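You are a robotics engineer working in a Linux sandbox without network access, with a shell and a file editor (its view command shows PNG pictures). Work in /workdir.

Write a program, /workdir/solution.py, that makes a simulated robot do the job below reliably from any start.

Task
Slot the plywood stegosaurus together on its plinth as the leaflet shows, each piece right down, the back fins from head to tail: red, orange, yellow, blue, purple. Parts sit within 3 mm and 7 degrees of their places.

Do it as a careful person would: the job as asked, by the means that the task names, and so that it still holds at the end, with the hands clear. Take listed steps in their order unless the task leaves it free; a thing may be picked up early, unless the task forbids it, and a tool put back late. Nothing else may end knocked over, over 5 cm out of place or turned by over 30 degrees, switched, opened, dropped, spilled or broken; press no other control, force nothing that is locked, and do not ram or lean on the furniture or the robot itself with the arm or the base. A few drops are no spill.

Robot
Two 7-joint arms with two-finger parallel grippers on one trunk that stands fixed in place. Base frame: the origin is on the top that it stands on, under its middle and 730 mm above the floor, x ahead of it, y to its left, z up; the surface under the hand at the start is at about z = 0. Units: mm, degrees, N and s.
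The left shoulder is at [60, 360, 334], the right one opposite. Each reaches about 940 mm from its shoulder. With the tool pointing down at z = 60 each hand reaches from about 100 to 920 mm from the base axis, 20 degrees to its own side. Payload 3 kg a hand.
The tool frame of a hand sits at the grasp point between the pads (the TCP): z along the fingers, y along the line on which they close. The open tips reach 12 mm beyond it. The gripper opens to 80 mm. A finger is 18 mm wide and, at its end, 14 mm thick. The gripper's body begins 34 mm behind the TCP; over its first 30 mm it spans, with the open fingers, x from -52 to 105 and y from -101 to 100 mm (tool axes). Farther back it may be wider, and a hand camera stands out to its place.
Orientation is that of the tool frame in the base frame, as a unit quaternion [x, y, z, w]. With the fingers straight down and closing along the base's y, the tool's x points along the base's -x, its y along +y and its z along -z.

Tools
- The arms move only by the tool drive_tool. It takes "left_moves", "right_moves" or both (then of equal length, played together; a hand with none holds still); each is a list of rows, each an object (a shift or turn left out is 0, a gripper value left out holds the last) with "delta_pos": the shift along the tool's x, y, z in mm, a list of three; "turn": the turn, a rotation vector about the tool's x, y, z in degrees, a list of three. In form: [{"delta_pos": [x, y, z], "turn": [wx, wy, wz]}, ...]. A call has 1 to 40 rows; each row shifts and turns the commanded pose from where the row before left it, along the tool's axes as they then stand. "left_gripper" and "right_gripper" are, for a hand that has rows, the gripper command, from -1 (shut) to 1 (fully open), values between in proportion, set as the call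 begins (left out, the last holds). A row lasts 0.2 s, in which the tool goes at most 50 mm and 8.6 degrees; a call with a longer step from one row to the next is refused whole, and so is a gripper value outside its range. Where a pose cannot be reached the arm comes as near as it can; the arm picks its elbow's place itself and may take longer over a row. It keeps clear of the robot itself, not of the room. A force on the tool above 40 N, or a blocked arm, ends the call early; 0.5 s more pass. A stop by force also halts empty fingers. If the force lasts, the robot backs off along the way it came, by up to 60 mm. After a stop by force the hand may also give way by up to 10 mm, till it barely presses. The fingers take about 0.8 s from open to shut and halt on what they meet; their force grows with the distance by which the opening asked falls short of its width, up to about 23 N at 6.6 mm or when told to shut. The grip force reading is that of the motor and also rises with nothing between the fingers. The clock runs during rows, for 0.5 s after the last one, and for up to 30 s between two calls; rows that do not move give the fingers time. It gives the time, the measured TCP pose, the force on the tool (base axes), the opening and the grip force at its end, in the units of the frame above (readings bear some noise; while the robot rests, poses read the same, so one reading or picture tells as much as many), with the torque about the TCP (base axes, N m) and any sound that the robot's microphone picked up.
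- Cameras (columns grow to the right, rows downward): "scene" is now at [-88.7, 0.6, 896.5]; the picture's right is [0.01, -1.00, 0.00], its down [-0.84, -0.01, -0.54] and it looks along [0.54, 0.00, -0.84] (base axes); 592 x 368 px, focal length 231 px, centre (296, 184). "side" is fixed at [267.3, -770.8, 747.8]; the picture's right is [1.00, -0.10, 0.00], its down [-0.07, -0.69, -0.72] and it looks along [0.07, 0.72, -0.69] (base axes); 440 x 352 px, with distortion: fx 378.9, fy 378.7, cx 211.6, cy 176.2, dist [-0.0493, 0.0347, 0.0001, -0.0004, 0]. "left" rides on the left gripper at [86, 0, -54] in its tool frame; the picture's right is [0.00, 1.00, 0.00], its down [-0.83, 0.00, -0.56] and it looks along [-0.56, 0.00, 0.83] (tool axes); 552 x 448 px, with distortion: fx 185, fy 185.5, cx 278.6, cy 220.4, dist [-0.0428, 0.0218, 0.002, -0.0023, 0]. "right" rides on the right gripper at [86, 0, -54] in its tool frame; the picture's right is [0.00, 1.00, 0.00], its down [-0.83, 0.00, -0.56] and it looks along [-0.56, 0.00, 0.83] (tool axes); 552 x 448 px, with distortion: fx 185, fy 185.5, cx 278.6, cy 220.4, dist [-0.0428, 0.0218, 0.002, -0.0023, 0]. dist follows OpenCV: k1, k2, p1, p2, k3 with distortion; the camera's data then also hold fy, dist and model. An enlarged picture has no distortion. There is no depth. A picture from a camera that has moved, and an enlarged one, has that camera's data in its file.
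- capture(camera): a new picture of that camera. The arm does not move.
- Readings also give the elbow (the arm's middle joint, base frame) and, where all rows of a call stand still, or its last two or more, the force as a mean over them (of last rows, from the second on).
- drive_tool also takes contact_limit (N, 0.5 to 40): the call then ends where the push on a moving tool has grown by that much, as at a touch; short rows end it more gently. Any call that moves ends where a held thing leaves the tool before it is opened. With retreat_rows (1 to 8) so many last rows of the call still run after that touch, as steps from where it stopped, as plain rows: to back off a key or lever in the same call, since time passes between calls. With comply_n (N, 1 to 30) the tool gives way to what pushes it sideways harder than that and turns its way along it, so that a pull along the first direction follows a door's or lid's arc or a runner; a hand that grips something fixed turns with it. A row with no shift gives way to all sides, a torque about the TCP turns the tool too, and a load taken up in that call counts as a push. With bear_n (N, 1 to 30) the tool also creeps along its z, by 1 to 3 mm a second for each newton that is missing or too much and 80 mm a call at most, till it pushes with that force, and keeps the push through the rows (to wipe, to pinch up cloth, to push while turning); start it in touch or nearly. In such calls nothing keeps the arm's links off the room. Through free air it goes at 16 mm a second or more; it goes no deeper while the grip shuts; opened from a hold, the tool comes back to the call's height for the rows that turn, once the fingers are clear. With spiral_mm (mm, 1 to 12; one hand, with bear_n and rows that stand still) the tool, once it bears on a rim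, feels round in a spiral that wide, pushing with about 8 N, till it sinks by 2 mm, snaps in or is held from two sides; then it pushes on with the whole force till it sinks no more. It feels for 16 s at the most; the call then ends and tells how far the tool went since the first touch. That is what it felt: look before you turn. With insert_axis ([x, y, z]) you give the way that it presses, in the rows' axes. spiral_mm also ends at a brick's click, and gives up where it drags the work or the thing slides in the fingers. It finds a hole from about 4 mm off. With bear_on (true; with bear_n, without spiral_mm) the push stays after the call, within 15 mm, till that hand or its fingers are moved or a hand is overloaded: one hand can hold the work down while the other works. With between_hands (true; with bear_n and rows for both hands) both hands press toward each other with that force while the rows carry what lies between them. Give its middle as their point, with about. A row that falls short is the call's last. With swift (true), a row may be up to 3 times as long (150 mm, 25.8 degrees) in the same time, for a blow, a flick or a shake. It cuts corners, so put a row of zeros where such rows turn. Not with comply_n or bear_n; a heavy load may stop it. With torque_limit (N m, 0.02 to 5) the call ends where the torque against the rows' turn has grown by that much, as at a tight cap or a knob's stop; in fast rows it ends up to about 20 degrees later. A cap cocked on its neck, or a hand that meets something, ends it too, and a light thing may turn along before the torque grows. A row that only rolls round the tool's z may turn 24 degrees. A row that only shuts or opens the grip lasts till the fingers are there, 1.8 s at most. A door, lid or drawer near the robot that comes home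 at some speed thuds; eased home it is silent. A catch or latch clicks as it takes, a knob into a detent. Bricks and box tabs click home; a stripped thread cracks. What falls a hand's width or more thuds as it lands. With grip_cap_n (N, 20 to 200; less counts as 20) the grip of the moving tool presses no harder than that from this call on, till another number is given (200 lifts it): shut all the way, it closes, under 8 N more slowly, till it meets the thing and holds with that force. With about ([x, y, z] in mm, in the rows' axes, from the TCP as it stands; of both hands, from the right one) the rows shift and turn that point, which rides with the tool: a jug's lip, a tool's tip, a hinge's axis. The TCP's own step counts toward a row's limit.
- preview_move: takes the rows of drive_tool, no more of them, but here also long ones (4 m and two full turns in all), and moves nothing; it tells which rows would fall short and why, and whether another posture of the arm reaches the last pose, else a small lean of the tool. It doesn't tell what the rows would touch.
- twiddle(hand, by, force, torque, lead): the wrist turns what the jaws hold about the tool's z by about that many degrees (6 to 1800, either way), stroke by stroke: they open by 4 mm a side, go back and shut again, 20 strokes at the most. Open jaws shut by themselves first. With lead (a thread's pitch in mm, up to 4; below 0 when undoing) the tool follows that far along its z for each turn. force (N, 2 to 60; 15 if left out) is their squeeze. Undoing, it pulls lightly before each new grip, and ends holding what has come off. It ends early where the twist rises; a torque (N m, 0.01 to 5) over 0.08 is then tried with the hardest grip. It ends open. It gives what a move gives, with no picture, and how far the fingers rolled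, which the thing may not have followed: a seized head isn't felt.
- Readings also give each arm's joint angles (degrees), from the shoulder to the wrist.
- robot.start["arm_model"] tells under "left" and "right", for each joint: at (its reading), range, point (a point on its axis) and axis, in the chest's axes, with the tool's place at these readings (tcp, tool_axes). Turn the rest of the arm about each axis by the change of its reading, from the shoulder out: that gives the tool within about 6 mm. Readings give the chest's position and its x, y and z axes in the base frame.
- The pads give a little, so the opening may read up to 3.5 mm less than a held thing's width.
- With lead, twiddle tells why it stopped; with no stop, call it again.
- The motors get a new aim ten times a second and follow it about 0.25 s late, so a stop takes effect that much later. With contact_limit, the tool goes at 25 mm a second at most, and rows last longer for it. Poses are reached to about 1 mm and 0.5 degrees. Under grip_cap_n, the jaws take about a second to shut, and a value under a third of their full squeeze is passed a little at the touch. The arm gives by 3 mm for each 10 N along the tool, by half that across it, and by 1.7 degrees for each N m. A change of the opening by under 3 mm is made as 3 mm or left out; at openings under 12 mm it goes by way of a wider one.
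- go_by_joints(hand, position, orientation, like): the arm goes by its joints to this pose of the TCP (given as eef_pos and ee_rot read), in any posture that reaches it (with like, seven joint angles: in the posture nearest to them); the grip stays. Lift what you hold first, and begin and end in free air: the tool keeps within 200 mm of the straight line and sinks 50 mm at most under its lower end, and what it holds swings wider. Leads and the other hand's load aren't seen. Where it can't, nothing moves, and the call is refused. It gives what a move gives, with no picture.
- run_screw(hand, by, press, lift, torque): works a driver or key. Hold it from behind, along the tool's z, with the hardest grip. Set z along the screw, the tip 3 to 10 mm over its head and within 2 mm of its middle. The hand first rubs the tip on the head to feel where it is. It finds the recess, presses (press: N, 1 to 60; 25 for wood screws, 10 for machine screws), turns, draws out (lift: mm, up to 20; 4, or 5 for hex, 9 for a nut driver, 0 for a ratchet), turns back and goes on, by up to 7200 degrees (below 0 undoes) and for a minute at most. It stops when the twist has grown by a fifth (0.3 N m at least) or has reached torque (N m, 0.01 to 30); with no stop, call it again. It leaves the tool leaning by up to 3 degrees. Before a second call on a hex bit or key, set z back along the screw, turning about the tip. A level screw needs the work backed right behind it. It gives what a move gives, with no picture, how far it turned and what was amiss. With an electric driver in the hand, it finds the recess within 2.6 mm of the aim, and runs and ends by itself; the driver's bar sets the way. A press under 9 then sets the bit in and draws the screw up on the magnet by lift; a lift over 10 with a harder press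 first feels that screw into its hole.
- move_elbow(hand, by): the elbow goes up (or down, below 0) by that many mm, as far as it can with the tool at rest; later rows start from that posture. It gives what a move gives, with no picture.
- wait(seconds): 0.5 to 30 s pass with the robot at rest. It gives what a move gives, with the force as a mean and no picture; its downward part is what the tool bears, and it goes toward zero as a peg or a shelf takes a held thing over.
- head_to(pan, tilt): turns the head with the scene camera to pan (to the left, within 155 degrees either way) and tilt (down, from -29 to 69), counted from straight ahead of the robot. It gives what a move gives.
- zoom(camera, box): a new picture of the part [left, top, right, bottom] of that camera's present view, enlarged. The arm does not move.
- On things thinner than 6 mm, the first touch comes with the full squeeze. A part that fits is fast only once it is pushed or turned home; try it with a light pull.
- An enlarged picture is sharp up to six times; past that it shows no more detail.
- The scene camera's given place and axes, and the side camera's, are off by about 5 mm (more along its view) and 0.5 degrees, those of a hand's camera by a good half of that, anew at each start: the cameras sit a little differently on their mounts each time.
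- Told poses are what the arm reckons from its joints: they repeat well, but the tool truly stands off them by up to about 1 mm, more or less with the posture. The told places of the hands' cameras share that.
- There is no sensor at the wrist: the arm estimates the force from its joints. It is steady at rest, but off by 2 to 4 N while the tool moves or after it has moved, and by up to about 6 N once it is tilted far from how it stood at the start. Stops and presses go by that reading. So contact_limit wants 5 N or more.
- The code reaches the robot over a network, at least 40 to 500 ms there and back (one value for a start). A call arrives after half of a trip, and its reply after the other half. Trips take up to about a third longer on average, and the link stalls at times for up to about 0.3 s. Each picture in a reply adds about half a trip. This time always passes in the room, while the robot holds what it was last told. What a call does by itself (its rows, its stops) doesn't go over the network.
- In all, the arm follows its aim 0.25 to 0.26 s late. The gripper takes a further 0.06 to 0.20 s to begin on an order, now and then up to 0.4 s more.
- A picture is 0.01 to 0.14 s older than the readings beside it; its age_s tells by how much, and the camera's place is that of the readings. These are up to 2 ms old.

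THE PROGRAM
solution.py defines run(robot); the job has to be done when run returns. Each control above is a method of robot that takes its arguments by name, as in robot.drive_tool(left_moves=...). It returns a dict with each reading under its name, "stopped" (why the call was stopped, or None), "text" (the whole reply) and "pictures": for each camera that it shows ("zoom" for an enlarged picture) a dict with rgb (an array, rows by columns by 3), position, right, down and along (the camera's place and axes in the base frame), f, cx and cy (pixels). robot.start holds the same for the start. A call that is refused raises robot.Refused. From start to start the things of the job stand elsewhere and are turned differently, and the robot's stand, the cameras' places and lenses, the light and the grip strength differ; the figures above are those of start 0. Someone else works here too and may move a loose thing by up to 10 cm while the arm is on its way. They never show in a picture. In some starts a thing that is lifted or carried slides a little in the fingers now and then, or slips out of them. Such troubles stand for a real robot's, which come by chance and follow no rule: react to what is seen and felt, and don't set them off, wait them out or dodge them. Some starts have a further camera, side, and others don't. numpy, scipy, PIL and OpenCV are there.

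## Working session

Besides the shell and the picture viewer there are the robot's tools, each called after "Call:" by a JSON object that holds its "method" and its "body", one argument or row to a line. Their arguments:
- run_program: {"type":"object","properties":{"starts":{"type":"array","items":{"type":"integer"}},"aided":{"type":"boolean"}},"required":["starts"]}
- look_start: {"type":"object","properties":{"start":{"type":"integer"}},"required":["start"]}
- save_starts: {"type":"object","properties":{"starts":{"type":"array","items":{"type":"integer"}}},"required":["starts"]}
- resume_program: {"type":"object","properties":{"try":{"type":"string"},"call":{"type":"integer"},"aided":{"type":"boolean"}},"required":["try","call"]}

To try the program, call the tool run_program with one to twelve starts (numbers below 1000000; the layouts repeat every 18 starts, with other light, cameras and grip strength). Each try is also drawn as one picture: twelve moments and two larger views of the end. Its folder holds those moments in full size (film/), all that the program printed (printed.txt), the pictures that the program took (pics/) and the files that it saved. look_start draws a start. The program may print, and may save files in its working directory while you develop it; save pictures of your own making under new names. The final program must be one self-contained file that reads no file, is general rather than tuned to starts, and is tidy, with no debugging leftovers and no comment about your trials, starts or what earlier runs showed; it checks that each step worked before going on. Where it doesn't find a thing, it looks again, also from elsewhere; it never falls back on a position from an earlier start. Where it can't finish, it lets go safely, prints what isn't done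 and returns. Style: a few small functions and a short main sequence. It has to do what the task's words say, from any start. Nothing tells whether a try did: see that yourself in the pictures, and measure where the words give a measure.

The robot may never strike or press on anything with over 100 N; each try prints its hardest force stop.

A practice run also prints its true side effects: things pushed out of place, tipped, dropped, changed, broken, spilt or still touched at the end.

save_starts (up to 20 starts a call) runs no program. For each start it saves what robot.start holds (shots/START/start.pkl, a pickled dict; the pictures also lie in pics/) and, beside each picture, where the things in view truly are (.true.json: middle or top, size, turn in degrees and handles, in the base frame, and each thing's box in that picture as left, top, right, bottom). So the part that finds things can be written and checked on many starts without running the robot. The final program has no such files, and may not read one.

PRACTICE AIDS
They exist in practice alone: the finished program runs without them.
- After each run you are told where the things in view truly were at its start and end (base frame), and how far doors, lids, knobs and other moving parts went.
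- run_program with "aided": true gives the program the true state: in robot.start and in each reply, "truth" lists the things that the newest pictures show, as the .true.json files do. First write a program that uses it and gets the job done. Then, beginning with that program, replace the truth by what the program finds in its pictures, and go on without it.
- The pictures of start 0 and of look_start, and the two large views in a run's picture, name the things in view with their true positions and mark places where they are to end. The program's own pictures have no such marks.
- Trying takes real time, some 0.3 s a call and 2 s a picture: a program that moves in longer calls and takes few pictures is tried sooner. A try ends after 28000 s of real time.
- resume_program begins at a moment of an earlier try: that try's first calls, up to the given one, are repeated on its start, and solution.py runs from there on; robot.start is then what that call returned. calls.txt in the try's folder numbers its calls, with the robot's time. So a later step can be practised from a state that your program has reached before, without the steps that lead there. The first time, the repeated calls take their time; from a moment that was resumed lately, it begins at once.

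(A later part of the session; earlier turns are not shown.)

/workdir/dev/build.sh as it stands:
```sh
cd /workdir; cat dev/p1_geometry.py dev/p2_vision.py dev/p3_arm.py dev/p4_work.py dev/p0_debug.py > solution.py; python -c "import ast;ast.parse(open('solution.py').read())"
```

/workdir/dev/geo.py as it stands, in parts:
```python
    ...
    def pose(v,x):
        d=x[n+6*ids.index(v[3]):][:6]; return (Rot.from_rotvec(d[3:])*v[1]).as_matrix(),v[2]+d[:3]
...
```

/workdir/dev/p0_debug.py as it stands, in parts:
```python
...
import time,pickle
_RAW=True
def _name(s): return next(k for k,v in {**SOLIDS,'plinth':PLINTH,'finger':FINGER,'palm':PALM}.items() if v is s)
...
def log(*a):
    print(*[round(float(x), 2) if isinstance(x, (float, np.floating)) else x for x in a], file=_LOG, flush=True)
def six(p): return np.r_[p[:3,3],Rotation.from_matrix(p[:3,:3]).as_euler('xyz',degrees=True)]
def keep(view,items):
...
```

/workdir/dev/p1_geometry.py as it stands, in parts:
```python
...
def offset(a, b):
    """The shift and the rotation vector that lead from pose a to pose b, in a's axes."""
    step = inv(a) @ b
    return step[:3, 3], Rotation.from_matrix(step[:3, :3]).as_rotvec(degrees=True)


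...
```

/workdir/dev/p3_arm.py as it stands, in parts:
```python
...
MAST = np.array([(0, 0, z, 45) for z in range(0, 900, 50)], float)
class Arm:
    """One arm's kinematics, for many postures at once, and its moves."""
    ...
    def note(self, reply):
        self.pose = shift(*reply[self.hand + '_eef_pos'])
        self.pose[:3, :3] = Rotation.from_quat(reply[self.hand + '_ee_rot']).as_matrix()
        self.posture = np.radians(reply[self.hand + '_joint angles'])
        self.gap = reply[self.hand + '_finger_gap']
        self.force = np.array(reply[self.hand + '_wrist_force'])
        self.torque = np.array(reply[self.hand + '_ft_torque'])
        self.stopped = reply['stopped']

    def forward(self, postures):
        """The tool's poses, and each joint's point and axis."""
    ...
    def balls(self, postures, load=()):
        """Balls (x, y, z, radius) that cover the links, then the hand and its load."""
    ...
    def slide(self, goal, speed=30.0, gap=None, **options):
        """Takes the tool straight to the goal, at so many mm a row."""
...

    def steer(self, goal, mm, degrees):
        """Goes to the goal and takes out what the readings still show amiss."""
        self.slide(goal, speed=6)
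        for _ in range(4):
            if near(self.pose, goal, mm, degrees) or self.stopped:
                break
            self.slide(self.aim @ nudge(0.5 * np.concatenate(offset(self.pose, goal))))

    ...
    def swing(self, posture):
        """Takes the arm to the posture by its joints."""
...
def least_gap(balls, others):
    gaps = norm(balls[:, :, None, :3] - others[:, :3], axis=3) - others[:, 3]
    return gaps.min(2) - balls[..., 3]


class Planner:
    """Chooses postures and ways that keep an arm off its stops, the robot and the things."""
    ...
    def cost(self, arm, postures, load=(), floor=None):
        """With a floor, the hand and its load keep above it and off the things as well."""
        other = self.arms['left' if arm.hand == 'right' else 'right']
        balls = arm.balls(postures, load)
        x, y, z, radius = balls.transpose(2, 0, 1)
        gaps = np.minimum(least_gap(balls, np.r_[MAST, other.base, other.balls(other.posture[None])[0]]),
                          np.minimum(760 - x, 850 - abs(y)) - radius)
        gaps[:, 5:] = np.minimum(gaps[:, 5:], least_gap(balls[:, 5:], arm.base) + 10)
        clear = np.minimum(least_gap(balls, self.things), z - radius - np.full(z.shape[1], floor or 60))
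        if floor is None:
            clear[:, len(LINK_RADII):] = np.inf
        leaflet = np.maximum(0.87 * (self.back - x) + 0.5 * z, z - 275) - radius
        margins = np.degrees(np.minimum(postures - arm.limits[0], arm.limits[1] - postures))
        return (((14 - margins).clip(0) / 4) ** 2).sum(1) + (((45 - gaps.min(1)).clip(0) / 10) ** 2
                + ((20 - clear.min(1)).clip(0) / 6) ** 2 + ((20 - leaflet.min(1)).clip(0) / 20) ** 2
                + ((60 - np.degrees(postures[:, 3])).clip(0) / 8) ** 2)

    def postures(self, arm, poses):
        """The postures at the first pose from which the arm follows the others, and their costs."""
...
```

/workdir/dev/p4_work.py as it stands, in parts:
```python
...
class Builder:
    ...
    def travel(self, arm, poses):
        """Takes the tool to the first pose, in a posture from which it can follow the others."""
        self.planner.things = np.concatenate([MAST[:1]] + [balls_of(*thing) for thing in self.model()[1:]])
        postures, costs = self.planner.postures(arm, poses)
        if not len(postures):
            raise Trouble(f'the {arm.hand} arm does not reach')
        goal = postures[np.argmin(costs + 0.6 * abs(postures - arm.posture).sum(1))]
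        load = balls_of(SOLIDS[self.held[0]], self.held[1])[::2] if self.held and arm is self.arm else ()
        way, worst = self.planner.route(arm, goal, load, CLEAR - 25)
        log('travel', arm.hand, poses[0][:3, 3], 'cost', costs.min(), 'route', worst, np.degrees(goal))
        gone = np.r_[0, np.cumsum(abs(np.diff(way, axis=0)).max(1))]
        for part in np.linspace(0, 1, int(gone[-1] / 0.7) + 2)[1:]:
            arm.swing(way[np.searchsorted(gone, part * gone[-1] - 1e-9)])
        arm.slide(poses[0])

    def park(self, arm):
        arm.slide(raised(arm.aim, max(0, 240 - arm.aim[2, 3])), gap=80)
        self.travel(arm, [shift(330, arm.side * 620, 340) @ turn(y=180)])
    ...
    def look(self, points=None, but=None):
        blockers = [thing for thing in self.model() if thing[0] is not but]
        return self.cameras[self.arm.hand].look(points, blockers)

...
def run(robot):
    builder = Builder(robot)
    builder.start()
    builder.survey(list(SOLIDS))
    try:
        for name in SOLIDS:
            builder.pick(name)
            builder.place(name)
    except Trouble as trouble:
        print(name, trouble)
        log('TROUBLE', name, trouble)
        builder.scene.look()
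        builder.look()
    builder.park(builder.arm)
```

```bash
cd /workdir && python - <<'E'
import re
p='dev/p3_arm.py'; s=open(p).read()
s=s.replace("""        gaps = np.minimum(least_gap(balls, np.r_[MAST, other.base, other.balls(other.posture[None])[0]]),
                          np.minimum(760 - x, 850 - abs(y)) - radius)
""","""        apart = least_gap(balls, np.r_[MAST, other.base, other.balls(other.posture[None])[0]])
        gaps = np.minimum(apart, np.minimum(760 - x, 850 - abs(y)) - radius)
""")
s=s.replace("""                + ((60 - np.degrees(postures[:, 3])).clip(0) / 8) ** 2)""","""                + ((60 - np.degrees(postures[:, 3])).clip(0) / 8) ** 2 + ((130 - apart.min(1)).clip(0) / 30) ** 2)""")
s=s.replace("""        self.stopped = reply['stopped']
""","""        self.stopped = reply['stopped']
        if self.stopped: log('    STOP', self.hand, self.stopped, self.pose[:3, 3], self.gap, self.force, reply['clock'], reply.get('sound'))
""")
s=s.replace("""    def steer(self""","""    def reaches(self, poses):
        \"\"\"Whether the robot would let the tool go through these poses from where it is.\"\"\"
        steps = [offset(a, b) for a, b in zip([self.aim, *poses], poses)]
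        rows = [{'delta_pos': moved.tolist(), 'turn': turned.tolist()} for moved, turned in steps]
        text = self.robot.preview_move(**{self.hand + '_moves': rows})['text']
        if 'every row is in reach' not in text: log('    PREVIEW', text[:400])
        return 'every row is in reach' in text

    def steer(self""")
open(p,'w').write(s)
p='dev/p4_work.py'; s=open(p).read()
s=s.replace("""        arm.slide(poses[0])

    def park""","""        arm.slide(poses[0])
        arm.reaches(poses)

    def park""")
s=s.replace("""        builder.scene.look()
        builder.look()
""","""        keep(builder.scene.look([(x, y, 40) for x in (100, 500) for y in (-450, 400)]), [])
        keep(builder.look(), [])
""")
open(p,'w').write(s)
E
sed -i 's/^_RAW=True/_RAW=False/' dev/p0_debug.py; sh dev/build.sh; grep -n "dropped\|left the\|stop" runs/013_start1/calls.txt | head; tail -12 runs/013_start1/log.txt; tail -8 runs/012_start3/log.txt; tail -5 runs/013_start1/calls.txt | cut -c1-300
```

```text
  close [207.26 181.66  12.    -0.02   0.54  15.74] 1.0 [ 0.55  0.21  0.1   0.12 -0.07 -0.03]
      (k10)
  gripped 9.0 [ 0.7 -1.6  0.1] [ 0.39 -0.27  0.   -0.01  0.27 -0.01]
  hold [ 0.85 -0.04  0.45 -0.06 -0.41 -0.06] 1.0 114.08 9.0
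      (k11)
travel right [ 289.04 -100.5   216.18] cost 0.0 route 0.0 [ -8.98 -46.07  61.8  159.34  48.77  58.93  12.39]
  hold [-0.2  -0.03 -0.07 -0.    0.14 -0.04] 0.98 93.52 9.0
      (k12)
  seat [287.96 -49.62  -0.13  -0.46   0.01 -90.14] 0.64
      (k13)
TROUBLE hind legs it is not in the fingers
travel right [ 330. -620.  340.] cost 0.0 route 0.0 [ -7.91 -37.06 -32.38 147.25 -20.58  66.69 -26.31]
choose red 0.0 right [ 294.55 -370.14   11.91   -0.87    0.37    5.4 ] [ 20.    0.   40.6 180.  -30.  180. ]
travel right [ 310.89 -327.8   171.77] cost 0.0 route 0.0 [-103.49   48.57  104.56  157.62  -38.87   80.91   37.76]
  seen red [ 293.03 -372.33   12.23   -0.06    0.04    5.71] 0.95
  close [ 292.98 -372.18   12.26   -0.2    -0.19    5.81] 0.99 [-0.03  0.16  0.03 -0.14 -0.23  0.1 ]
      (k30)
  gripped 9.0 [-0.6  0.2 -1.2] [ 0.05 -0.15  0.41 -0.1   0.13  0.03]
TROUBLE red it is not in the fingers
travel right [ 330. -620.  340.] cost 0.0 route 0.0 [-142.68   77.49  122.19  142.15  -56.66   98.52    5.66]
76 96.1 s drive_tool
77 98.0 s go_by_joints
78 99.7 s go_by_joints
79 101.3 s go_by_joints
80 102.2 s drive_tool
```

Call:
{"method": "run_program", "body": {
  "starts": [1,3,4,5,6,7],
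  "aided": true
}}

```text
start 1: the program ran to its end; ended at 558 s after 444 calls; force stops 0; side effects: none; picture: runs/018_start1/film.png
truly, at the start (base frame, mm): leg piece middle [209.0, 182.0, 62.0], turned 16.0 degrees; leg piece middle [224.0, 128.0, 62.0], turned 16.0 degrees; stegosaurus body middle [436.0, -38.0, 57.0], turned -87.0 degrees; red back fin middle [347.0, -336.0, 38.0], turned -26.0 degrees; orange back fin middle [288.0, -455.0, 42.0], turned -26.0 degrees; yellow back fin middle [327.0, -376.0, 46.0], turned -26.0 degrees; blue back fin middle [366.0, -297.0, 44.0], turned -26.0 degrees; purple back fin middle [308.0, -415.0, 40.0], turned -26.0 degrees; body rack middle [436.0, -35.0, 12.0], turned 3.0 degrees; stegosaurus leaflet middle [607.0, 206.0, 133.0], turned -90.0 degrees; fin rack middle [327.0, -376.0, 12.0], turned -116.0 degrees; slate plinth middle [290.0, -50.0, 15.0], turned -90.0 degrees
truly, at the end (base frame, mm): leg piece middle [290.0, -100.0, 66.0], turned 0.0 degrees; leg piece middle [290.0, 0.0, 66.0], turned 180.0 degrees; stegosaurus body middle [290.0, -53.0, 120.0], turned -90.0 degrees; red back fin middle [291.0, 34.0, 136.0], turned 0.0 degrees; orange back fin middle [291.0, -8.0, 159.0], turned 0.0 degrees; yellow back fin middle [290.0, -50.0, 169.0], turned 0.0 degrees; blue back fin middle [290.0, -92.0, 161.0], turned 0.0 degrees; purple back fin middle [289.0, -134.0, 138.0], turned 0.0 degrees; letter p type block middle [340.0, -830.0, 12.0], turned -90.0 degrees; letter o type block middle [240.0, -830.0, 12.0], turned -90.0 degrees; fin rack middle [327.0, -376.0, 12.0], turned -116.0 degrees; star type block middle [140.0, -830.0, 12.0], turned -90.0 degrees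; letter d type block middle [340.0, -905.0, 12.0], turned -90.0 degrees; star type block middle [240.0, -905.0, 12.0], turned -90.0 degrees

start 3: the program ran to its end; ended at 41 s after 35 calls; force stops 0; side effects: none; picture: runs/018_start3/film.png
truly, at the start (base frame, mm): leg piece middle [131.0, 203.0, 62.0], turned 12.0 degrees; leg piece middle [144.0, 148.0, 62.0], turned 12.0 degrees; stegosaurus body middle [385.0, -74.0, 57.0], turned -89.0 degrees; red back fin middle [293.0, -371.0, 38.0], turned 6.0 degrees; orange back fin middle [306.0, -503.0, 42.0], turned 6.0 degrees; yellow back fin middle [297.0, -415.0, 46.0], turned 6.0 degrees; blue back fin middle [288.0, -328.0, 44.0], turned 6.0 degrees; purple back fin middle [302.0, -459.0, 40.0], turned 6.0 degrees; fin rack middle [297.0, -415.0, 12.0], turned -84.0 degrees; body rack middle [385.0, -71.0, 12.0], turned 1.0 degrees; stegosaurus leaflet middle [552.0, 217.0, 133.0], turned -92.0 degrees
truly, at the end (base frame, mm): leg piece middle [131.0, 203.0, 62.0], turned 12.0 degrees; leg piece middle [144.0, 148.0, 62.0], turned 12.0 degrees; stegosaurus body middle [385.0, -74.0, 57.0], turned -89.0 degrees; red back fin middle [293.0, -371.0, 38.0], turned 6.0 degrees; orange back fin middle [306.0, -503.0, 42.0], turned 6.0 degrees; yellow back fin middle [297.0, -415.0, 46.0], turned 6.0 degrees; blue back fin middle [288.0, -328.0, 44.0], turned 6.0 degrees; purple back fin middle [302.0, -459.0, 40.0], turned 6.0 degrees; fin rack middle [297.0, -415.0, 12.0], turned -84.0 degrees; letter p type block middle [290.0, -880.0, 12.0], turned -90.0 degrees; letter o type block middle [190.0, -880.0, 12.0], turned -90.0 degrees
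front legs the left arm cannot go that way (it found no way there; nothing moved)

start 4: the program ran to its end; ended at 145 s after 104 calls; force stops 0; side effects: none; picture: runs/018_start4/film.png
truly, at the start (base frame, mm): leg piece middle [248.0, 336.0, 62.0], turned 11.0 degrees; leg piece middle [259.0, 281.0, 62.0], turned 11.0 degrees; stegosaurus body middle [417.0, 173.0, 57.0], turned -84.0 degrees; red back fin middle [337.0, -166.0, 38.0], turned 13.0 degrees; orange back fin middle [367.0, -295.0, 42.0], turned 13.0 degrees; yellow back fin middle [347.0, -209.0, 46.0], turned 13.0 degrees; blue back fin middle [327.0, -123.0, 44.0], turned 13.0 degrees; purple back fin middle [357.0, -252.0, 40.0], turned 13.0 degrees; stegosaurus leaflet middle [591.0, 472.0, 133.0], turned -91.0 degrees; body rack middle [417.0, 175.0, 12.0], turned 6.0 degrees; fin rack middle [347.0, -209.0, 12.0], turned -77.0 degrees; leg rack middle [254.0, 309.0, 12.0], turned -79.0 degrees; slate plinth middle [290.0, 100.0, 15.0], turned -90.0 degrees
truly, at the end (base frame, mm): leg piece middle [248.0, 336.0, 62.0], turned 11.0 degrees; leg piece middle [290.0, 150.0, 66.0], turned -180.0 degrees; stegosaurus body middle [417.0, 173.0, 57.0], turned -84.0 degrees; red back fin middle [337.0, -166.0, 38.0], turned 13.0 degrees; orange back fin middle [367.0, -295.0, 42.0], turned 13.0 degrees; yellow back fin middle [347.0, -209.0, 46.0], turned 13.0 degrees; blue back fin middle [327.0, -123.0, 44.0], turned 13.0 degrees; purple back fin middle [357.0, -252.0, 40.0], turned 13.0 degrees; letter p type block middle [340.0, -680.0, 12.0], turned -90.0 degrees; letter o type block middle [240.0, -680.0, 12.0], turned -90.0 degrees; letter d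 type block middle [340.0, -755.0, 12.0], turned -90.0 degrees; star type block middle [240.0, -755.0, 12.0], turned -90.0 degrees; star type block middle [140.0, -680.0, 12.0], turned -90.0 degrees; letter n type block middle [340.0, -830.0, 12.0], turned -90.0 degrees; stegosaurus leaflet middle [591.0, 472.0, 133.0], turned -91.0 degrees; letter u type block middle [240.0, -830.0, 12.0], turned -90.0 degrees
hind legs it is not in the fingers

start 5: the program ran to its end; ended at 528 s after 389 calls; force stops 0; side effects: none; picture: runs/018_start5/film.png
truly, at the start (base frame, mm): leg piece middle [374.0, 354.0, 62.0], turned -13.0 degrees; leg piece middle [362.0, 300.0, 62.0], turned -13.0 degrees; stegosaurus body middle [439.0, 36.0, 57.0], turned -90.0 degrees; red back fin middle [349.0, -234.0, 38.0], turned 33.0 degrees; orange back fin middle [421.0, -345.0, 42.0], turned 33.0 degrees; yellow back fin middle [373.0, -271.0, 46.0], turned 33.0 degrees; blue back fin middle [325.0, -197.0, 44.0], turned 33.0 degrees; purple back fin middle [397.0, -308.0, 40.0], turned 33.0 degrees; stegosaurus leaflet middle [585.0, 399.0, 133.0], turned -85.0 degrees; fin rack middle [373.0, -271.0, 12.0], turned -57.0 degrees; leg rack middle [368.0, 327.0, 12.0], turned -103.0 degrees; body rack middle [439.0, 39.0, 12.0], turned 0.0 degrees
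truly, at the end (base frame, mm): leg piece middle [290.0, 100.0, 66.0], turned 0.0 degrees; leg piece middle [289.0, 0.0, 66.0], turned 0.0 degrees; stegosaurus body middle [290.0, 47.0, 120.0], turned -91.0 degrees; red back fin middle [291.0, 134.0, 136.0], turned 0.0 degrees; orange back fin middle [290.0, 92.0, 159.0], turned -1.0 degrees; yellow back fin middle [290.0, 50.0, 169.0], turned -1.0 degrees; blue back fin middle [290.0, 8.0, 161.0], turned -1.0 degrees; purple back fin middle [289.0, -35.0, 138.0], turned 0.0 degrees; letter p type block middle [340.0, -730.0, 12.0], turned -90.0 degrees; letter o type block middle [240.0, -730.0, 12.0], turned -90.0 degrees; letter d type block middle [340.0, -805.0, 12.0], turned -90.0 degrees; star type block middle [240.0, -805.0, 12.0], turned -90.0 degrees; star type block middle [140.0, -730.0, 12.0], turned -90.0 degrees; letter n type block middle [340.0, -880.0, 12.0], turned -90.0 degrees; stegosaurus leaflet middle [585.0, 399.0, 133.0], turned -85.0 degrees; letter t type block middle [140.0, -805.0, 12.0], turned -90.0 degrees

start 6: the program ran to its end; ended at 587 s after 433 calls; force stops 0; side effects: none; picture: runs/018_start6/film.png
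truly, at the start (base frame, mm): leg piece middle [309.0, 113.0, 62.0], turned 10.0 degrees; leg piece middle [319.0, 58.0, 62.0], turned 10.0 degrees; stegosaurus body middle [409.0, -97.0, 57.0], turned -90.0 degrees; red back fin middle [216.0, -433.0, 38.0], turned -18.0 degrees; orange back fin middle [176.0, -559.0, 42.0], turned -18.0 degrees; yellow back fin middle [203.0, -475.0, 46.0], turned -18.0 degrees; blue back fin middle [229.0, -391.0, 44.0], turned -18.0 degrees; purple back fin middle [189.0, -517.0, 40.0], turned -18.0 degrees; stegosaurus leaflet middle [594.0, 84.0, 133.0], turned -93.0 degrees; body rack middle [409.0, -94.0, 12.0], turned 0.0 degrees; star type block middle [140.0, -930.0, 12.0], turned -90.0 degrees; letter o type block middle [240.0, -930.0, 12.0], turned -90.0 degrees; letter t type block middle [140.0, -1005.0, 12.0], turned -90.0 degrees; star type block middle [240.0, -1005.0, 12.0], turned -90.0 degrees; leg rack middle [314.0, 86.0, 12.0], turned -80.0 degrees; slate plinth middle [290.0, -150.0, 15.0], turned -90.0 degrees
truly, at the end (base frame, mm): leg piece middle [290.0, -100.0, 66.0], turned 0.0 degrees; leg piece middle [290.0, -200.0, 66.0], turned 0.0 degrees; stegosaurus body middle [290.0, -153.0, 120.0], turned -90.0 degrees; red back fin middle [290.0, -66.0, 136.0], turned -1.0 degrees; orange back fin middle [290.0, -108.0, 159.0], turned 0.0 degrees; yellow back fin middle [290.0, -151.0, 169.0], turned 0.0 degrees; blue back fin middle [289.0, -192.0, 161.0], turned 0.0 degrees; purple back fin middle [289.0, -234.0, 138.0], turned 0.0 degrees; fin rack middle [203.0, -475.0, 12.0], turned -108.0 degrees

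start 7: the program ran to its end; ended at 88 s after 70 calls; force stops 0; side effects: none; picture: runs/018_start7/film.png
truly, at the start (base frame, mm): leg piece middle [235.0, 192.0, 62.0], turned 26.0 degrees; leg piece middle [259.0, 141.0, 62.0], turned 26.0 degrees; stegosaurus body middle [382.0, 28.0, 57.0], turned -94.0 degrees; red back fin middle [314.0, -324.0, 38.0], turned -5.0 degrees; orange back fin middle [302.0, -456.0, 42.0], turned -5.0 degrees; yellow back fin middle [310.0, -368.0, 46.0], turned -5.0 degrees; blue back fin middle [318.0, -280.0, 44.0], turned -5.0 degrees; purple back fin middle [306.0, -412.0, 40.0], turned -5.0 degrees; stegosaurus leaflet middle [555.0, 227.0, 133.0], turned -89.0 degrees; fin rack middle [310.0, -368.0, 12.0], turned -95.0 degrees; body rack middle [382.0, 31.0, 12.0], turned -4.0 degrees; slate plinth middle [240.0, -50.0, 15.0], turned -90.0 degrees; leg rack middle [247.0, 166.0, 12.0], turned -64.0 degrees
truly, at the end (base frame, mm): leg piece middle [235.0, 191.0, 62.0], turned 26.0 degrees; leg piece middle [260.0, 141.0, 62.0], turned 25.0 degrees; stegosaurus body middle [382.0, 28.0, 57.0], turned -94.0 degrees; red back fin middle [314.0, -324.0, 38.0], turned -5.0 degrees; orange back fin middle [302.0, -456.0, 42.0], turned -5.0 degrees; yellow back fin middle [310.0, -368.0, 46.0], turned -5.0 degrees; blue back fin middle [318.0, -280.0, 44.0], turned -5.0 degrees; purple back fin middle [306.0, -412.0, 40.0], turned -5.0 degrees; letter p type block middle [290.0, -830.0, 12.0], turned -90.0 degrees; letter o type block middle [190.0, -830.0, 12.0], turned -90.0 degrees; fin rack middle [310.0, -368.0, 12.0], turned -95.0 degrees; letter d type block middle [290.0, -905.0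, 12.0], turned -90.0 degrees
front legs the right arm cannot go that way (it found no way there; nothing moved)
```

```bash
cd /workdir && for s in 3 4 7; do echo == $s; grep -v "^      (k" runs/018_start$s/log.txt | tail -16 | cut -c1-260; done; for s in 1 5 6; do echo == $s; grep "STOP\|PREVIEW\|hold\|down\|choose\|seated" runs/018_start$s/log.txt | awk '/hold/{ if ($0 ~ /[^0-9.][2-9]\.[0-9]|[0-9][0-9]\.[0-9]+ +-?[0-9. -]*\]/) print; next} {print}' | cut -c1-170 | grep -v hold; done
```

```text
== 3
calibrated right True [-0.6  -0.28 -0.54  0.   -0.05 -0.01]
  plinth [242.49 -99.94  -3.08  -0.07   0.41 -89.78] 0.66
  seen teal [132.16 200.74  11.86   0.04   0.39  12.98] 0.99
  seen teal [143.74 146.16  11.98  -0.04   0.84  12.9 ] 0.97
  seen teal [132.16 200.74  11.86   0.04   0.39  12.98] 0.99
  seen teal [143.74 146.16  11.98  -0.04   0.84  12.9 ] 0.97
  seen green [385.65 -70.46  10.61   0.     0.47 -88.85] 0.96
  seen red [ 294.28 -369.96   11.93   -0.73    0.46    5.49] 0.98
  seen yellow [ 298.4  -410.95   12.      0.83   -0.43 -179.2 ] 1.0
  seen blue [ 289.5  -326.14   11.83   -0.15    0.67    5.58] 0.98
  seen orange [ 308.11 -500.32   11.83   -0.39    0.62    5.41] 0.89
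  seen purple [ 303.56 -456.78   11.89   -0.26    0.52    5.62] 0.95
choose front legs 18.59 left [132.16 200.74  11.86   0.04   0.39  12.98] [ 12.   0.  72. 180. -45. 180.]
travel left [135.36 242.47 203.81] cost 81.15 route 16.87 [ 140.85   90.14 -108.57  170.87   53.78  135.66  -25.45]
TROUBLE front legs the left arm cannot go that way (it found no way there; nothing moved)
travel left [330. 620. 340.] cost 0.0 route 0.0 [ 36.09 -75.68 -57.77 142.34 -55.64  96.89   4.71]
== 4
  seat [289.47  99.47   0.3   -0.15   0.2  -89.96] 0.92
  over [ 0.06 -0.08 16.82 -0.03  0.05  0.39]
    STOP right stopped in row 19 (right hand): the force on the tool changed by as much as was asked; the commanded pose now lies on the row's line, as far along as the tool got [290.9 149.6  88.1] 8.8 [-0.8  0.6 -0.6] 83.7 None
  down [-0.05  0.37  0.91 -0.03 -0.07  0.39] [-0.8  0.6 -0.6]
  hold [-0.81 -0.12 -0.12 -0.03  0.44 -0.11] 0.99 97.14 8.8
  seat [289.52  99.49   0.27  -0.19   0.13 -89.95] 0.9
  in [-1.02 -0.06  0.89  0.11  0.35  0.19]
  seated [-2.39 -0.21  1.91 -0.39  0.86  0.14] 0.97
choose hind legs 5.07 right [ 262.77  335.88   12.02    0.09    0.99 -168.92] [  0.   0.  72. 180.   0. 180.]
travel right [269.21 296.5  204.07] cost 4.99 route 0.13 [ 30.95  46.03  54.    90.45 -41.22  64.62 -96.11]
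    PREVIEW right hand would fall short: row 2, 3 (row 2: the arm would meet the other arm; short by 21.0 mm and 0.0 degrees; another posture of the arm reaches the last pose)
  seen teal [249.35 335.14  12.28  -0.39  -0.42  10.87] 0.96
  close [ 249.    335.58   12.42    0.22    0.37 -169.02] 0.99 [ 0.26 -0.49  0.14 -0.16 -0.05  0.11]
  gripped 0.0 [-0.3 -0.2 -1.3] [  3.13  11.22 -98.12  -0.06   0.18  -0.05]
TROUBLE hind legs it is not in the fingers
travel right [ 330. -620.  340.] cost 0.0 route 0.0 [-142.74   77.44  122.19  142.16  -56.63   98.47    5.6 ]
== 7
  seen purple [ 303.39 -417.26   11.97    0.55   -0.09  173.71] 0.84
travel left [380. 430. 290.] cost 0.0 route 0.0 [-38.36 -22.76  27.03 143.94   3.75  80.92 -16.75]
travel left [420. 150. 290.] cost 0.0 route 0.0 [-39.71 -13.53  62.48 129.23  20.29  82.26  12.32]
travel left [330. 620. 340.] cost 0.0 route 0.0 [-41.96 -31.2   -1.8  148.07  -1.05  63.12 -43.03]
travel right [ 380. -430.  290.] cost 0.0 route 0.0 [-38.41 -22.75  27.06 143.93   3.75  80.92 -16.76]
  seen orange [ 301.47 -457.39   12.07    1.43    0.61  174.59] 0.91
choose front legs 0.11 right [ 260.35  137.99   11.98    0.58    0.44 -154.19] [  0.   0.  72. 180.   0. 180.]
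travel right [276.94 102.4  204.38] cost 0.09 route 0.0 [ -13.05   22.27   78.82  132.48  -31.34   47.51 -118.55]
  seen teal [235.05 191.51  12.11  -0.01   0.1   25.47] 0.98
  seen teal [259.61 140.79  12.39  -0.09  -0.02  25.39] 0.97
  close [ 259.42  140.81   12.37    0.02   -0.01 -154.55] 0.99 [ 0.16 -0.1  -0.02 -0.08 -0.02  0.06]
  gripped 9.1 [-0.9 -0.2  0.1] [-0.08  0.11 -0.03 -0.01  0.12 -0.09]
  hold [-0.14  0.03  0.18 -0.04 -0.24 -0.22] 1.0 107.88 9.1
travel right [238.19  -2.9  211.81] cost 0.0 route 0.13 [-40.98  54.5  104.06 149.33 -59.7   66.76 -73.48]
TROUBLE front legs the right arm cannot go that way (it found no way there; nothing moved)
travel right [ 330. -620.  340.] cost 0.0 route 0.0 [-29.77 -31.97 -12.97 147.94  -7.63  63.58 -37.42]
== 1
choose front legs 1.35 right [ 228.31  128.58   11.93   -0.66   -0.31 -163.81] [  0.   0.  72. 180.   0. 180.]
    STOP right stopped in row 19 (right hand): the force on the tool changed by as much as was asked; the commanded pose now lies on the row's line, as far along as the t
  down [-0.36 -0.07  0.73 -0.22 -0.25  0.19] [0.4 0.3 0.5]
  seated [-2.36  0.26  1.16 -0.12  0.47  0.14] 0.99
choose hind legs 2.76 right [212.85 180.57  11.95  -0.08   0.43  16.37] [  9.   0.  73. 180. -25. 180.]
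    STOP right stopped in row 5 (right hand): the force on the tool changed by as much as was asked; the commanded pose now lies on the row's line, as far along as the to
  down [-0.37 -0.57 14.69  0.15 -0.15  0.1 ] [ 1.  -0.9  0.5]
    STOP right stopped in row 15 (right hand): the force on the tool changed by as much as was asked; the commanded pose now lies on the row's line, as far along as the t
  down2 [-0.3  -0.19  0.77  0.13 -0.27 -0.01] [ 1.  -1.6  0.9]
  seated [-1.84 -0.17  1.2   0.04  0.11  0.16] 0.99
choose body 4.37 right [442.4  -31.89  10.42   0.36   0.78 -85.56] [  0.   0.  63. 180.   0.   0.]
choose body 4.11 right [441.35 -34.28  11.92   0.16  -0.66 -86.69] [  0.   0.  63. 180.   0.   0.]
choose body 3.13 right [433.88 -34.72  12.44  -0.46   0.12 -86.52] [  0.   0.  63. 180.   0.   0.]
    STOP right stopped in row 40 (right hand): the force on the tool changed by as much as was asked; the commanded pose now lies on the row's line, as far along as the t
  down [ 0.   -0.33  0.44  0.08 -0.04  0.35] [ 0.2 -0.5  1.2]
  seated [ 0.35 -0.2   0.38  0.13  0.06  0.3 ] 0.98
choose red 0.0 right [ 354.61 -330.04   11.93    1.21    0.28  -26.44] [ 20.    0.   40.6 180.  -30.  180. ]
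    STOP right stopped in row 37 (right hand): the force on the tool changed by as much as was asked; the commanded pose now lies on the row's line, as far along as the t
  down [ 1.    0.62 -0.86 -0.02  0.06 -0.08] [-0.3 -1.2  0.7]
  seated [ 0.4  -0.51 -0.74 -0.02  0.16  0.32] 1.0
choose orange 0.0 right [ 296.08 -447.77   11.9    -0.12    0.89  -26.43] [ 20.   0.  44. 180. -30. 180.]
    STOP right stopped in row 37 (right hand): the force on the tool changed by as much as was asked; the commanded pose now lies on the row's line, as far along as the t
  down [ 0.64  0.43 -0.24 -0.03  0.26 -0.08] [ 1.5 -0.5  0. ]
  seated [ 0.31  0.6  -0.49  0.03  0.04 -0.14] 1.0
choose yellow 0.0 right [ 334.7  -370.26   11.93   -0.38    0.31  -26.28] [ 20.   0.  44. 180. -30. 180.]
    STOP right stopped in row 34 (right hand): the force on the tool changed by as much as was asked; the commanded pose now lies on the row's line, as far along as the t
  down [-0.36  0.11  0.24 -0.02 -0.05  0.04] [ 0.6 -1.6 -0.5]
  seated [-0.32  0.46  0.59  0.01  0.01  0.08] 0.99
choose blue 0.0 right [ 372.78 -291.22   11.95    0.36    0.86  -26.04] [ 20.   0.  44. 180. -30. 180.]
    STOP right stopped in row 37 (right hand): the force on the tool changed by as much as was asked; the commanded pose now lies on the row's line, as far along as the t
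  down [ 0.65  0.34  0.06  0.07 -0.13  0.08] [-0.5 -1.4 -0.2]
  seated [0.   0.3  0.37 0.03 0.08 0.02] 1.0
choose purple 1.77 right [ 316.84 -409.98   11.96   -0.58   -1.03  -26.27] [ 22.   0.  45. 180. -55. 180.]
    STOP right stopped in row 36 (right hand): the force on the tool changed by as much as was asked; the commanded pose now lies on the row's line, as far along as the t
  down [-0.95 -0.46 -0.22 -0.11  0.19 -0.09] [ 1.3 -2.8  1.6]
  seated [-1.68 -0.32 -0.17  0.02  0.06 -0.29] 1.0
== 5
choose front legs 1.5 left [368.75 355.56  11.66   0.39  -0.31 -12.47] [  9.   0.  73. 180. -25. 180.]
    STOP left stopped in row 19 (left hand): the force on the tool changed by as much as was asked; the commanded pose now lies on the row's line, as far along as the too
  down [ 0.04 -0.15  0.45  0.03 -0.04  0.12] [ 1.1 -0.4 -1. ]
  seated [-0.62  0.12  0.75 -0.14  0.09  0.08] 1.0
choose hind legs 0.5 left [355.96 300.9   11.82   0.25  -0.2  -12.55] [  9.   0.  73. 180. -25. 180.]
    STOP left stopped in row 20 (left hand): the force on the tool changed by as much as was asked; the commanded pose now lies on the row's line, as far along as the too
  down [-0.55 -0.37  0.75  0.02 -0.23 -0.08] [ 0.   1.  -0.4]
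  seated [-1.46  0.15  0.72 -0.01  0.16 -0.03] 1.0
choose body 3.03 left [435.09  40.66  11.41   0.44   0.02 -89.29] [  0.   0.  63. 180.   0. 180.]
    STOP left stopped in row 40 (left hand): the force on the tool changed by as much as was asked; the commanded pose now lies on the row's line, as far along as the too
  down [ 0.38 -0.25  0.74 -0.08  0.06 -0.01] [0.  0.4 0.5]
  seated [ 0.39 -0.41  0.39  0.07  0.04 -0.04] 1.0
choose red 0.0 left [ 346.89 -231.95   11.98   -0.64   -0.41   32.33] [ 20.    0.   40.6 180.  -30.  180. ]
    STOP left stopped in row 37 (left hand): the force on the tool changed by as much as was asked; the commanded pose now lies on the row's line, as far along as the too
  down [ 1.    0.13 -0.57  0.05  0.19  0.25] [1.3 0.7 0.4]
  seated [ 0.74 -0.12 -0.64 -0.01  0.28  0.12] 1.0
choose orange 2.58 left [ 418.24 -342.82   11.89   -0.5     0.02   32.74] [ 18.   0.  40. 180.   0. 180.]
    STOP left stopped in row 36 (left hand): the force on the tool changed by as much as was asked; the commanded pose now lies on the row's line, as far along as the too
  down [ 0.18 -0.55  0.11  0.13  0.12 -0.07] [-0.1  0.6  1.6]
  seated [-0.   -0.13  0.1   0.    0.07 -0.09] 0.99
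choose yellow 0.0 left [ 369.27 -269.08   11.97    0.44    0.93   32.64] [ 20.   0.  44. 180. -30. 180.]
    STOP left stopped in row 34 (left hand): the force on the tool changed by as much as was asked; the commanded pose now lies on the row's line, as far along as the too
  down [-0.79  0.26  0.33  0.1   0.34 -0.11] [1.9 0.4 1.1]
  seated [-0.11  0.48  0.22  0.03  0.28  0.24] 0.58
choose blue 0.0 left [ 320.83 -194.9    11.92    1.18    1.21   32.11] [ 20.   0.  44. 180. -30. 180.]
    STOP left stopped in row 33 (left hand): the force on the tool changed by as much as was asked; the commanded pose now lies on the row's line, as far along as the too
  down [-0.01 -0.07  0.2   0.32  0.11  0.07] [2.1 0.2 1.8]
  seated [ 0.01 -0.2  -0.35 -0.04  0.16 -0.  ] 1.0
choose purple 19.47 left [ 393.8  -305.13   12.01    0.65    0.1    32.54] [ 22.   0.  45. 180. -55. 180.]
    STOP left stopped in row 35 (left hand): the force on the tool changed by as much as was asked; the commanded pose now lies on the row's line, as far along as the too
  down [-0.53 -0.45 -0.28  0.11 -0.07  0.29] [ 2.7 -0.1  0.5]
  seated [-0.85 -0.06 -0.23 -0.07 -0.01  0.5 ] 1.0
== 6
choose front legs 0.0 right [316.37 116.58  11.99   0.62  -0.04  10.02] [  0.   0.  72. 180.   0. 180.]
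    STOP right stopped in row 19 (right hand): the force on the tool changed by as much as was asked; the commanded pose now lies on the row's line, as far along as the t
  down [ 0.21  0.32  0.33 -0.06 -0.28  0.04] [-1.3  0.   0.4]
  seated [-1.84 -0.12  1.29 -0.1   0.66  0.25] 0.98
choose hind legs 0.5 right [326.56  60.5   12.01   0.11  -0.11  10.18] [  9.   0.  73. 180. -25. 180.]
    STOP right stopped in row 6 (right hand): the force on the tool changed by as much as was asked; the commanded pose now lies on the row's line, as far along as the to
  down [-0.02  0.25 14.53  0.26 -0.26 -0.44] [0.2 1.  0.5]
    STOP right stopped in row 15 (right hand): the force on the tool changed by as much as was asked; the commanded pose now lies on the row's line, as far along as the t
  down2 [ 0.31 -0.15  0.61  0.26 -0.37 -0.44] [-0.1  0.9 -0.7]
  seated [-1.49 -0.56  0.93  0.12  0.11 -0.25] 1.0
choose body 1.89 right [415.18 -93.25  12.86   0.06   0.11 -89.99] [  0.   0.  63. 180.   0.   0.]
    STOP right stopped in row 40 (right hand): the force on the tool changed by as much as was asked; the commanded pose now lies on the row's line, as far along as the t
  down [-0.34 -0.02  0.5   0.03  0.06 -0.02] [-0.9  0.1  0.6]
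  seated [ 0.12 -0.05  0.69  0.07 -0.02  0.1 ] 1.0
choose red 2.0 right [ 212.55 -433.75   12.23   -0.04    0.45  -17.49] [ 22.   0.  45. 180. -55. 180.]
    STOP right stopped in row 36 (right hand): the force on the tool changed by as much as was asked; the commanded pose now lies on the row's line, as far along as the t
  down [-1.08  0.72 -1.11 -0.19  0.09  0.16] [-0.7  0.   1.2]
  seated [-2.01  0.07 -0.97 -0.06 -0.03  0.2 ] 1.0
choose orange 0.0 right [ 172.72 -560.73   12.58   -0.04    0.26  -17.43] [ 20.   0.  44. 180. -30. 180.]
    STOP right stopped in row 34 (right hand): the force on the tool changed by as much as was asked; the commanded pose now lies on the row's line, as far along as the t
  down [-0.55  0.38 -0.01  0.09  0.2   0.08] [-0.5 -0.1 -0.5]
  seated [ 0.1  -0.27  1.89 -0.02 -0.16  0.01] 0.98
choose yellow 1.31 right [ 199.6  -476.26   12.97   -0.29    0.17  -17.51] [ 20.   0.  44. 180. -30. 180.]
    PREVIEW right hand would fall short: row 3 (row 3: the arm would meet the robot's body; short by 10.0 mm and 0.0 degrees; another posture of the arm reaches the last 
    STOP right stopped in row 34 (right hand): the force on the tool changed by as much as was asked; the commanded pose now lies on the row's line, as far along as the t
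  down [ 0.    0.33  0.46  0.04 -0.05 -0.13] [-0.7  0.4 -1. ]
  seated [-0.89 -0.38  0.51 -0.06  0.17 -0.07] 0.98
choose blue 2.0 right [ 226.08 -391.68   12.38   -0.28    0.14  -17.25] [ 22.   0.  45. 180. -55. 180.]
    STOP right stopped in row 35 (right hand): the force on the tool changed by as much as was asked; the commanded pose now lies on the row's line, as far along as the t
  down [-0.62  0.28  0.03  0.1   0.2  -0.09] [ 0.3  0.  -0.4]
  seated [-0.63 -0.07 -0.07  0.01 -0.15 -0.05] 1.0
choose purple 0.0 right [ 185.91 -518.5    12.38   -0.11    0.33  -17.39] [ 22.   0.  45. 180. -55. 180.]
    STOP right stopped in row 36 (right hand): the force on the tool changed by as much as was asked; the commanded pose now lies on the row's line, as far along as the t
  down [-0.65 -0.01 -0.4  -0.19 -0.06  0.14] [0.6 0.  1.5]
  seated [-1.65 -0.18 -0.32 -0.02  0.07 -0.02] 1.0
```

```bash
cd /workdir && tail -9 runs/018_start7/calls.txt | cut -c1-200; grep -c . runs/018_start7/calls.txt; cat > dev/p4_exp.py <<'E'

def run(robot):
    arms = {h: Arm(robot, h) for h in ('left', 'right')}
    arm = arms['right']; pl = Planner(arms)
    log('at', six(arm.pose), np.degrees(arm.posture), arm.gap, np.degrees(arm.limits))
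    q0 = arm.posture.copy()
    goal = np.radians([-40.98, 54.5, 104.06, 149.33, -59.7, 66.76, -73.48])
    def go(q, tag):
        try:
            arm.swing(q); log(tag, 'ok', np.degrees(arm.posture - q)); return True
        except Trouble as e:
            log(tag, e); return False
    for t in (1, .9, .75, .5, .25):
        if go(q0 + t * (goal - q0), f'part {t}'): break
    for t in (.5,.75,.9,1):
        go(q0 + t * (goal - q0), f'on {t}')
    T = arm.forward(goal[None])[0][0]
    log(arm.reaches([T]))
    arm.slide(T); log('slid', six(arm.pose), np.degrees(arm.posture))
    go(goal, 'there')
E
cat dev/p1_geometry.py dev/p2_vision.py dev/p3_arm.py dev/p4_exp.py dev/p0_debug.py > solution.py
```

```text
61 75.3 s wait
62 75.6 s zoom
63 77.2 s drive_tool
64 79.5 s go_by_joints
65 81.9 s go_by_joints
66 84.2 s go_by_joints
67 86.2 s go_by_joints
68 87.9 s drive_tool
69 88.2 s preview_move
69
```

Call:
{"method": "resume_program", "body": {
  "try": "018_start7",
  "call": 61
}}

```text
start 7: the program ran to its end; ended at 84 s after 8 calls; force stops 0; side effects: stego legs1 is still touched; picture: runs/019_start7/film.png
truly, at the start (base frame, mm): leg piece middle [235.0, 192.0, 62.0], turned 26.0 degrees; leg piece middle [259.0, 141.0, 62.0], turned 26.0 degrees; stegosaurus body middle [382.0, 28.0, 57.0], turned -94.0 degrees; red back fin middle [314.0, -324.0, 38.0], turned -5.0 degrees; orange back fin middle [302.0, -456.0, 42.0], turned -5.0 degrees; yellow back fin middle [310.0, -368.0, 46.0], turned -5.0 degrees; blue back fin middle [318.0, -280.0, 44.0], turned -5.0 degrees; purple back fin middle [306.0, -412.0, 40.0], turned -5.0 degrees; stegosaurus leaflet middle [555.0, 227.0, 133.0], turned -89.0 degrees; fin rack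 middle [310.0, -368.0, 12.0], turned -95.0 degrees; body rack middle [382.0, 31.0, 12.0], turned -4.0 degrees; slate plinth middle [240.0, -50.0, 15.0], turned -90.0 degrees; leg rack middle [247.0, 166.0, 12.0], turned -64.0 degrees
truly, at the end (base frame, mm): leg piece middle [235.0, 191.0, 62.0], turned 26.0 degrees; leg piece middle [238.0, -3.0, 189.0], turned 0.0 degrees; stegosaurus body middle [382.0, 28.0, 57.0], turned -94.0 degrees; red back fin middle [314.0, -324.0, 38.0], turned -5.0 degrees; orange back fin middle [302.0, -456.0, 42.0], turned -5.0 degrees; yellow back fin middle [310.0, -368.0, 46.0], turned -5.0 degrees; blue back fin middle [318.0, -280.0, 44.0], turned -5.0 degrees; purple back fin middle [306.0, -412.0, 40.0], turned -5.0 degrees; slate plinth middle [240.0, -50.0, 15.0], turned -90.0 degrees; body rack middle [382.0, 31.0, 12.0], turned -4.0 degrees; leg rack middle [247.0, 166.0, 12.0], turned -64.0 degrees; stegosaurus leaflet middle [555.0, 227.0, 133.0], turned -89.0 degrees; fin rack middle [310.0, -368.0, 12.0], turned -95.0 degrees
```

```bash
cd /workdir && cat runs/019_start7/log.txt | cut -c1-400
```

```text
at [259.1  140.5  224.1  179.97  -0.11  25.54] [  -4.2   23.6   75.   126.2  -29.8   51.3 -116.3] 9.1 [[-164.  -99. -164.    6. -164.  -33. -209.]
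 [ 164.   99.  164.  174.  164.  179.  119.]]
part 1 ok [-0.42 -0.4   0.24  0.27 -0.1  -0.56  0.08]
on 0.5 ok [-0.11 -0.35  0.17  0.13 -0.05 -0.23  0.19]
on 0.75 ok [-0.12 -0.38  0.    0.05  0.43 -0.3  -0.31]
on 0.9 ok [-0.3  -0.31  0.15  0.18  0.21 -0.31 -0.34]
on 1 ok [-0.22 -0.4   0.14  0.07  0.3  -0.36 -0.12]
True
slid [238.2   -2.9  211.9  179.77  -0.34   0.  ] [-41.1  54.  104.1 149.4 -59.4  66.4 -73.7]
there ok [-0.12 -0.5   0.04  0.07  0.3  -0.36 -0.22]
```

```bash
cd /workdir && cat > dev/p4_exp.py <<'E'

def run(robot):
    arms = {h: Arm(robot, h) for h in ('left', 'right')}
    arm = arms['right']; pl = Planner(arms)
    q0 = arm.posture.copy()
    goal = np.radians([-40.98, 54.5, 104.06, 149.33, -59.7, 66.76, -73.48])
    def go(q, tag):
        try:
            arm.swing(q); log(tag, 'ok', np.degrees(arm.posture - q).round(1)); return True
        except Trouble as e:
            log(tag, e, np.degrees(q)); return False
    for t in (.5, .5, .46, .54, .3, .7):
        if go(q0 + t * (goal - q0), f'part {t}'): go(q0, 'back')
    rng = np.random.default_rng(0)
    pl.things = MAST[:1]
    n = 0
    for k in range(4000):
        q = arm.posture + rng.normal(size=7) * .3
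        if (q < arm.limits[0] + .1).any() or (q > arm.limits[1] - .1).any(): continue
        T = arm.forward(q[None])[0][0]
        if not (230 < T[2, 3] < 450 and T[2, 2] < -.5 and T[0, 3] < 420 and T[0,3] > 50 and T[1,3] > -450): continue
        b = arm.balls(q[None]); o = arms['left']
        if (b[0, :, 2] - b[0, :, 3]).min() < 100 or (b[0, :, 0] + b[0, :, 3]).max() > 560: continue
        gm = least_gap(b, MAST)[0]; go_ = least_gap(b, np.r_[o.base, o.balls(o.posture[None])[0]])[0]; gb = least_gap(b[:, 5:], arm.base)[0]
        if min(gm.min(), go_.min()) > 130 and n % 4: continue
        if min(gm.min(), go_.min(), gb.min() + 10) < 20: continue
        n += 1
        try:
            arm.swing(q); r = 'ok ' + str(np.degrees(abs(arm.posture - q).max()).round(1))
        except Trouble as e:
            r = str(e)[-45:]
        log(f'mast {gm.min():.0f}/{gm.argmin()} other {go_.min():.0f}/{go_.argmin()} own {gb.min():.0f}/{gb.argmin()+5}', T[:3, 3].round(), r)
        if n >= 70: break
E
cat dev/p1_geometry.py dev/p2_vision.py dev/p3_arm.py dev/p4_exp.py dev/p0_debug.py > solution.py
```

```text
(no output)
```

Call:
{"method": "resume_program", "body": {
  "try": "018_start7",
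  "call": 61
}}

```text
start 7: the program ran to its end; ended at 200 s after 82 calls; force stops 0; side effects: stego legs1 is still touched; picture: runs/020_start7/film.png
truly, at the start (base frame, mm): leg piece middle [235.0, 192.0, 62.0], turned 26.0 degrees; leg piece middle [259.0, 141.0, 62.0], turned 26.0 degrees; stegosaurus body middle [382.0, 28.0, 57.0], turned -94.0 degrees; red back fin middle [314.0, -324.0, 38.0], turned -5.0 degrees; orange back fin middle [302.0, -456.0, 42.0], turned -5.0 degrees; yellow back fin middle [310.0, -368.0, 46.0], turned -5.0 degrees; blue back fin middle [318.0, -280.0, 44.0], turned -5.0 degrees; purple back fin middle [306.0, -412.0, 40.0], turned -5.0 degrees; stegosaurus leaflet middle [555.0, 227.0, 133.0], turned -89.0 degrees; fin rack middle [310.0, -368.0, 12.0], turned -95.0 degrees; body rack middle [382.0, 31.0, 12.0], turned -4.0 degrees; slate plinth middle [240.0, -50.0, 15.0], turned -90.0 degrees; leg rack middle [247.0, 166.0, 12.0], turned -64.0 degrees
truly, at the end (base frame, mm): leg piece middle [235.0, 191.0, 62.0], turned 26.0 degrees; leg piece middle [103.0, -152.0, 406.0], turned 28.0 degrees; stegosaurus body middle [382.0, 28.0, 57.0], turned -94.0 degrees; red back fin middle [314.0, -324.0, 38.0], turned -5.0 degrees; orange back fin middle [302.0, -456.0, 42.0], turned -5.0 degrees; yellow back fin middle [310.0, -368.0, 46.0], turned -5.0 degrees; blue back fin middle [318.0, -280.0, 44.0], turned -5.0 degrees; purple back fin middle [306.0, -412.0, 40.0], turned -5.0 degrees; slate plinth middle [240.0, -50.0, 15.0], turned -90.0 degrees
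```

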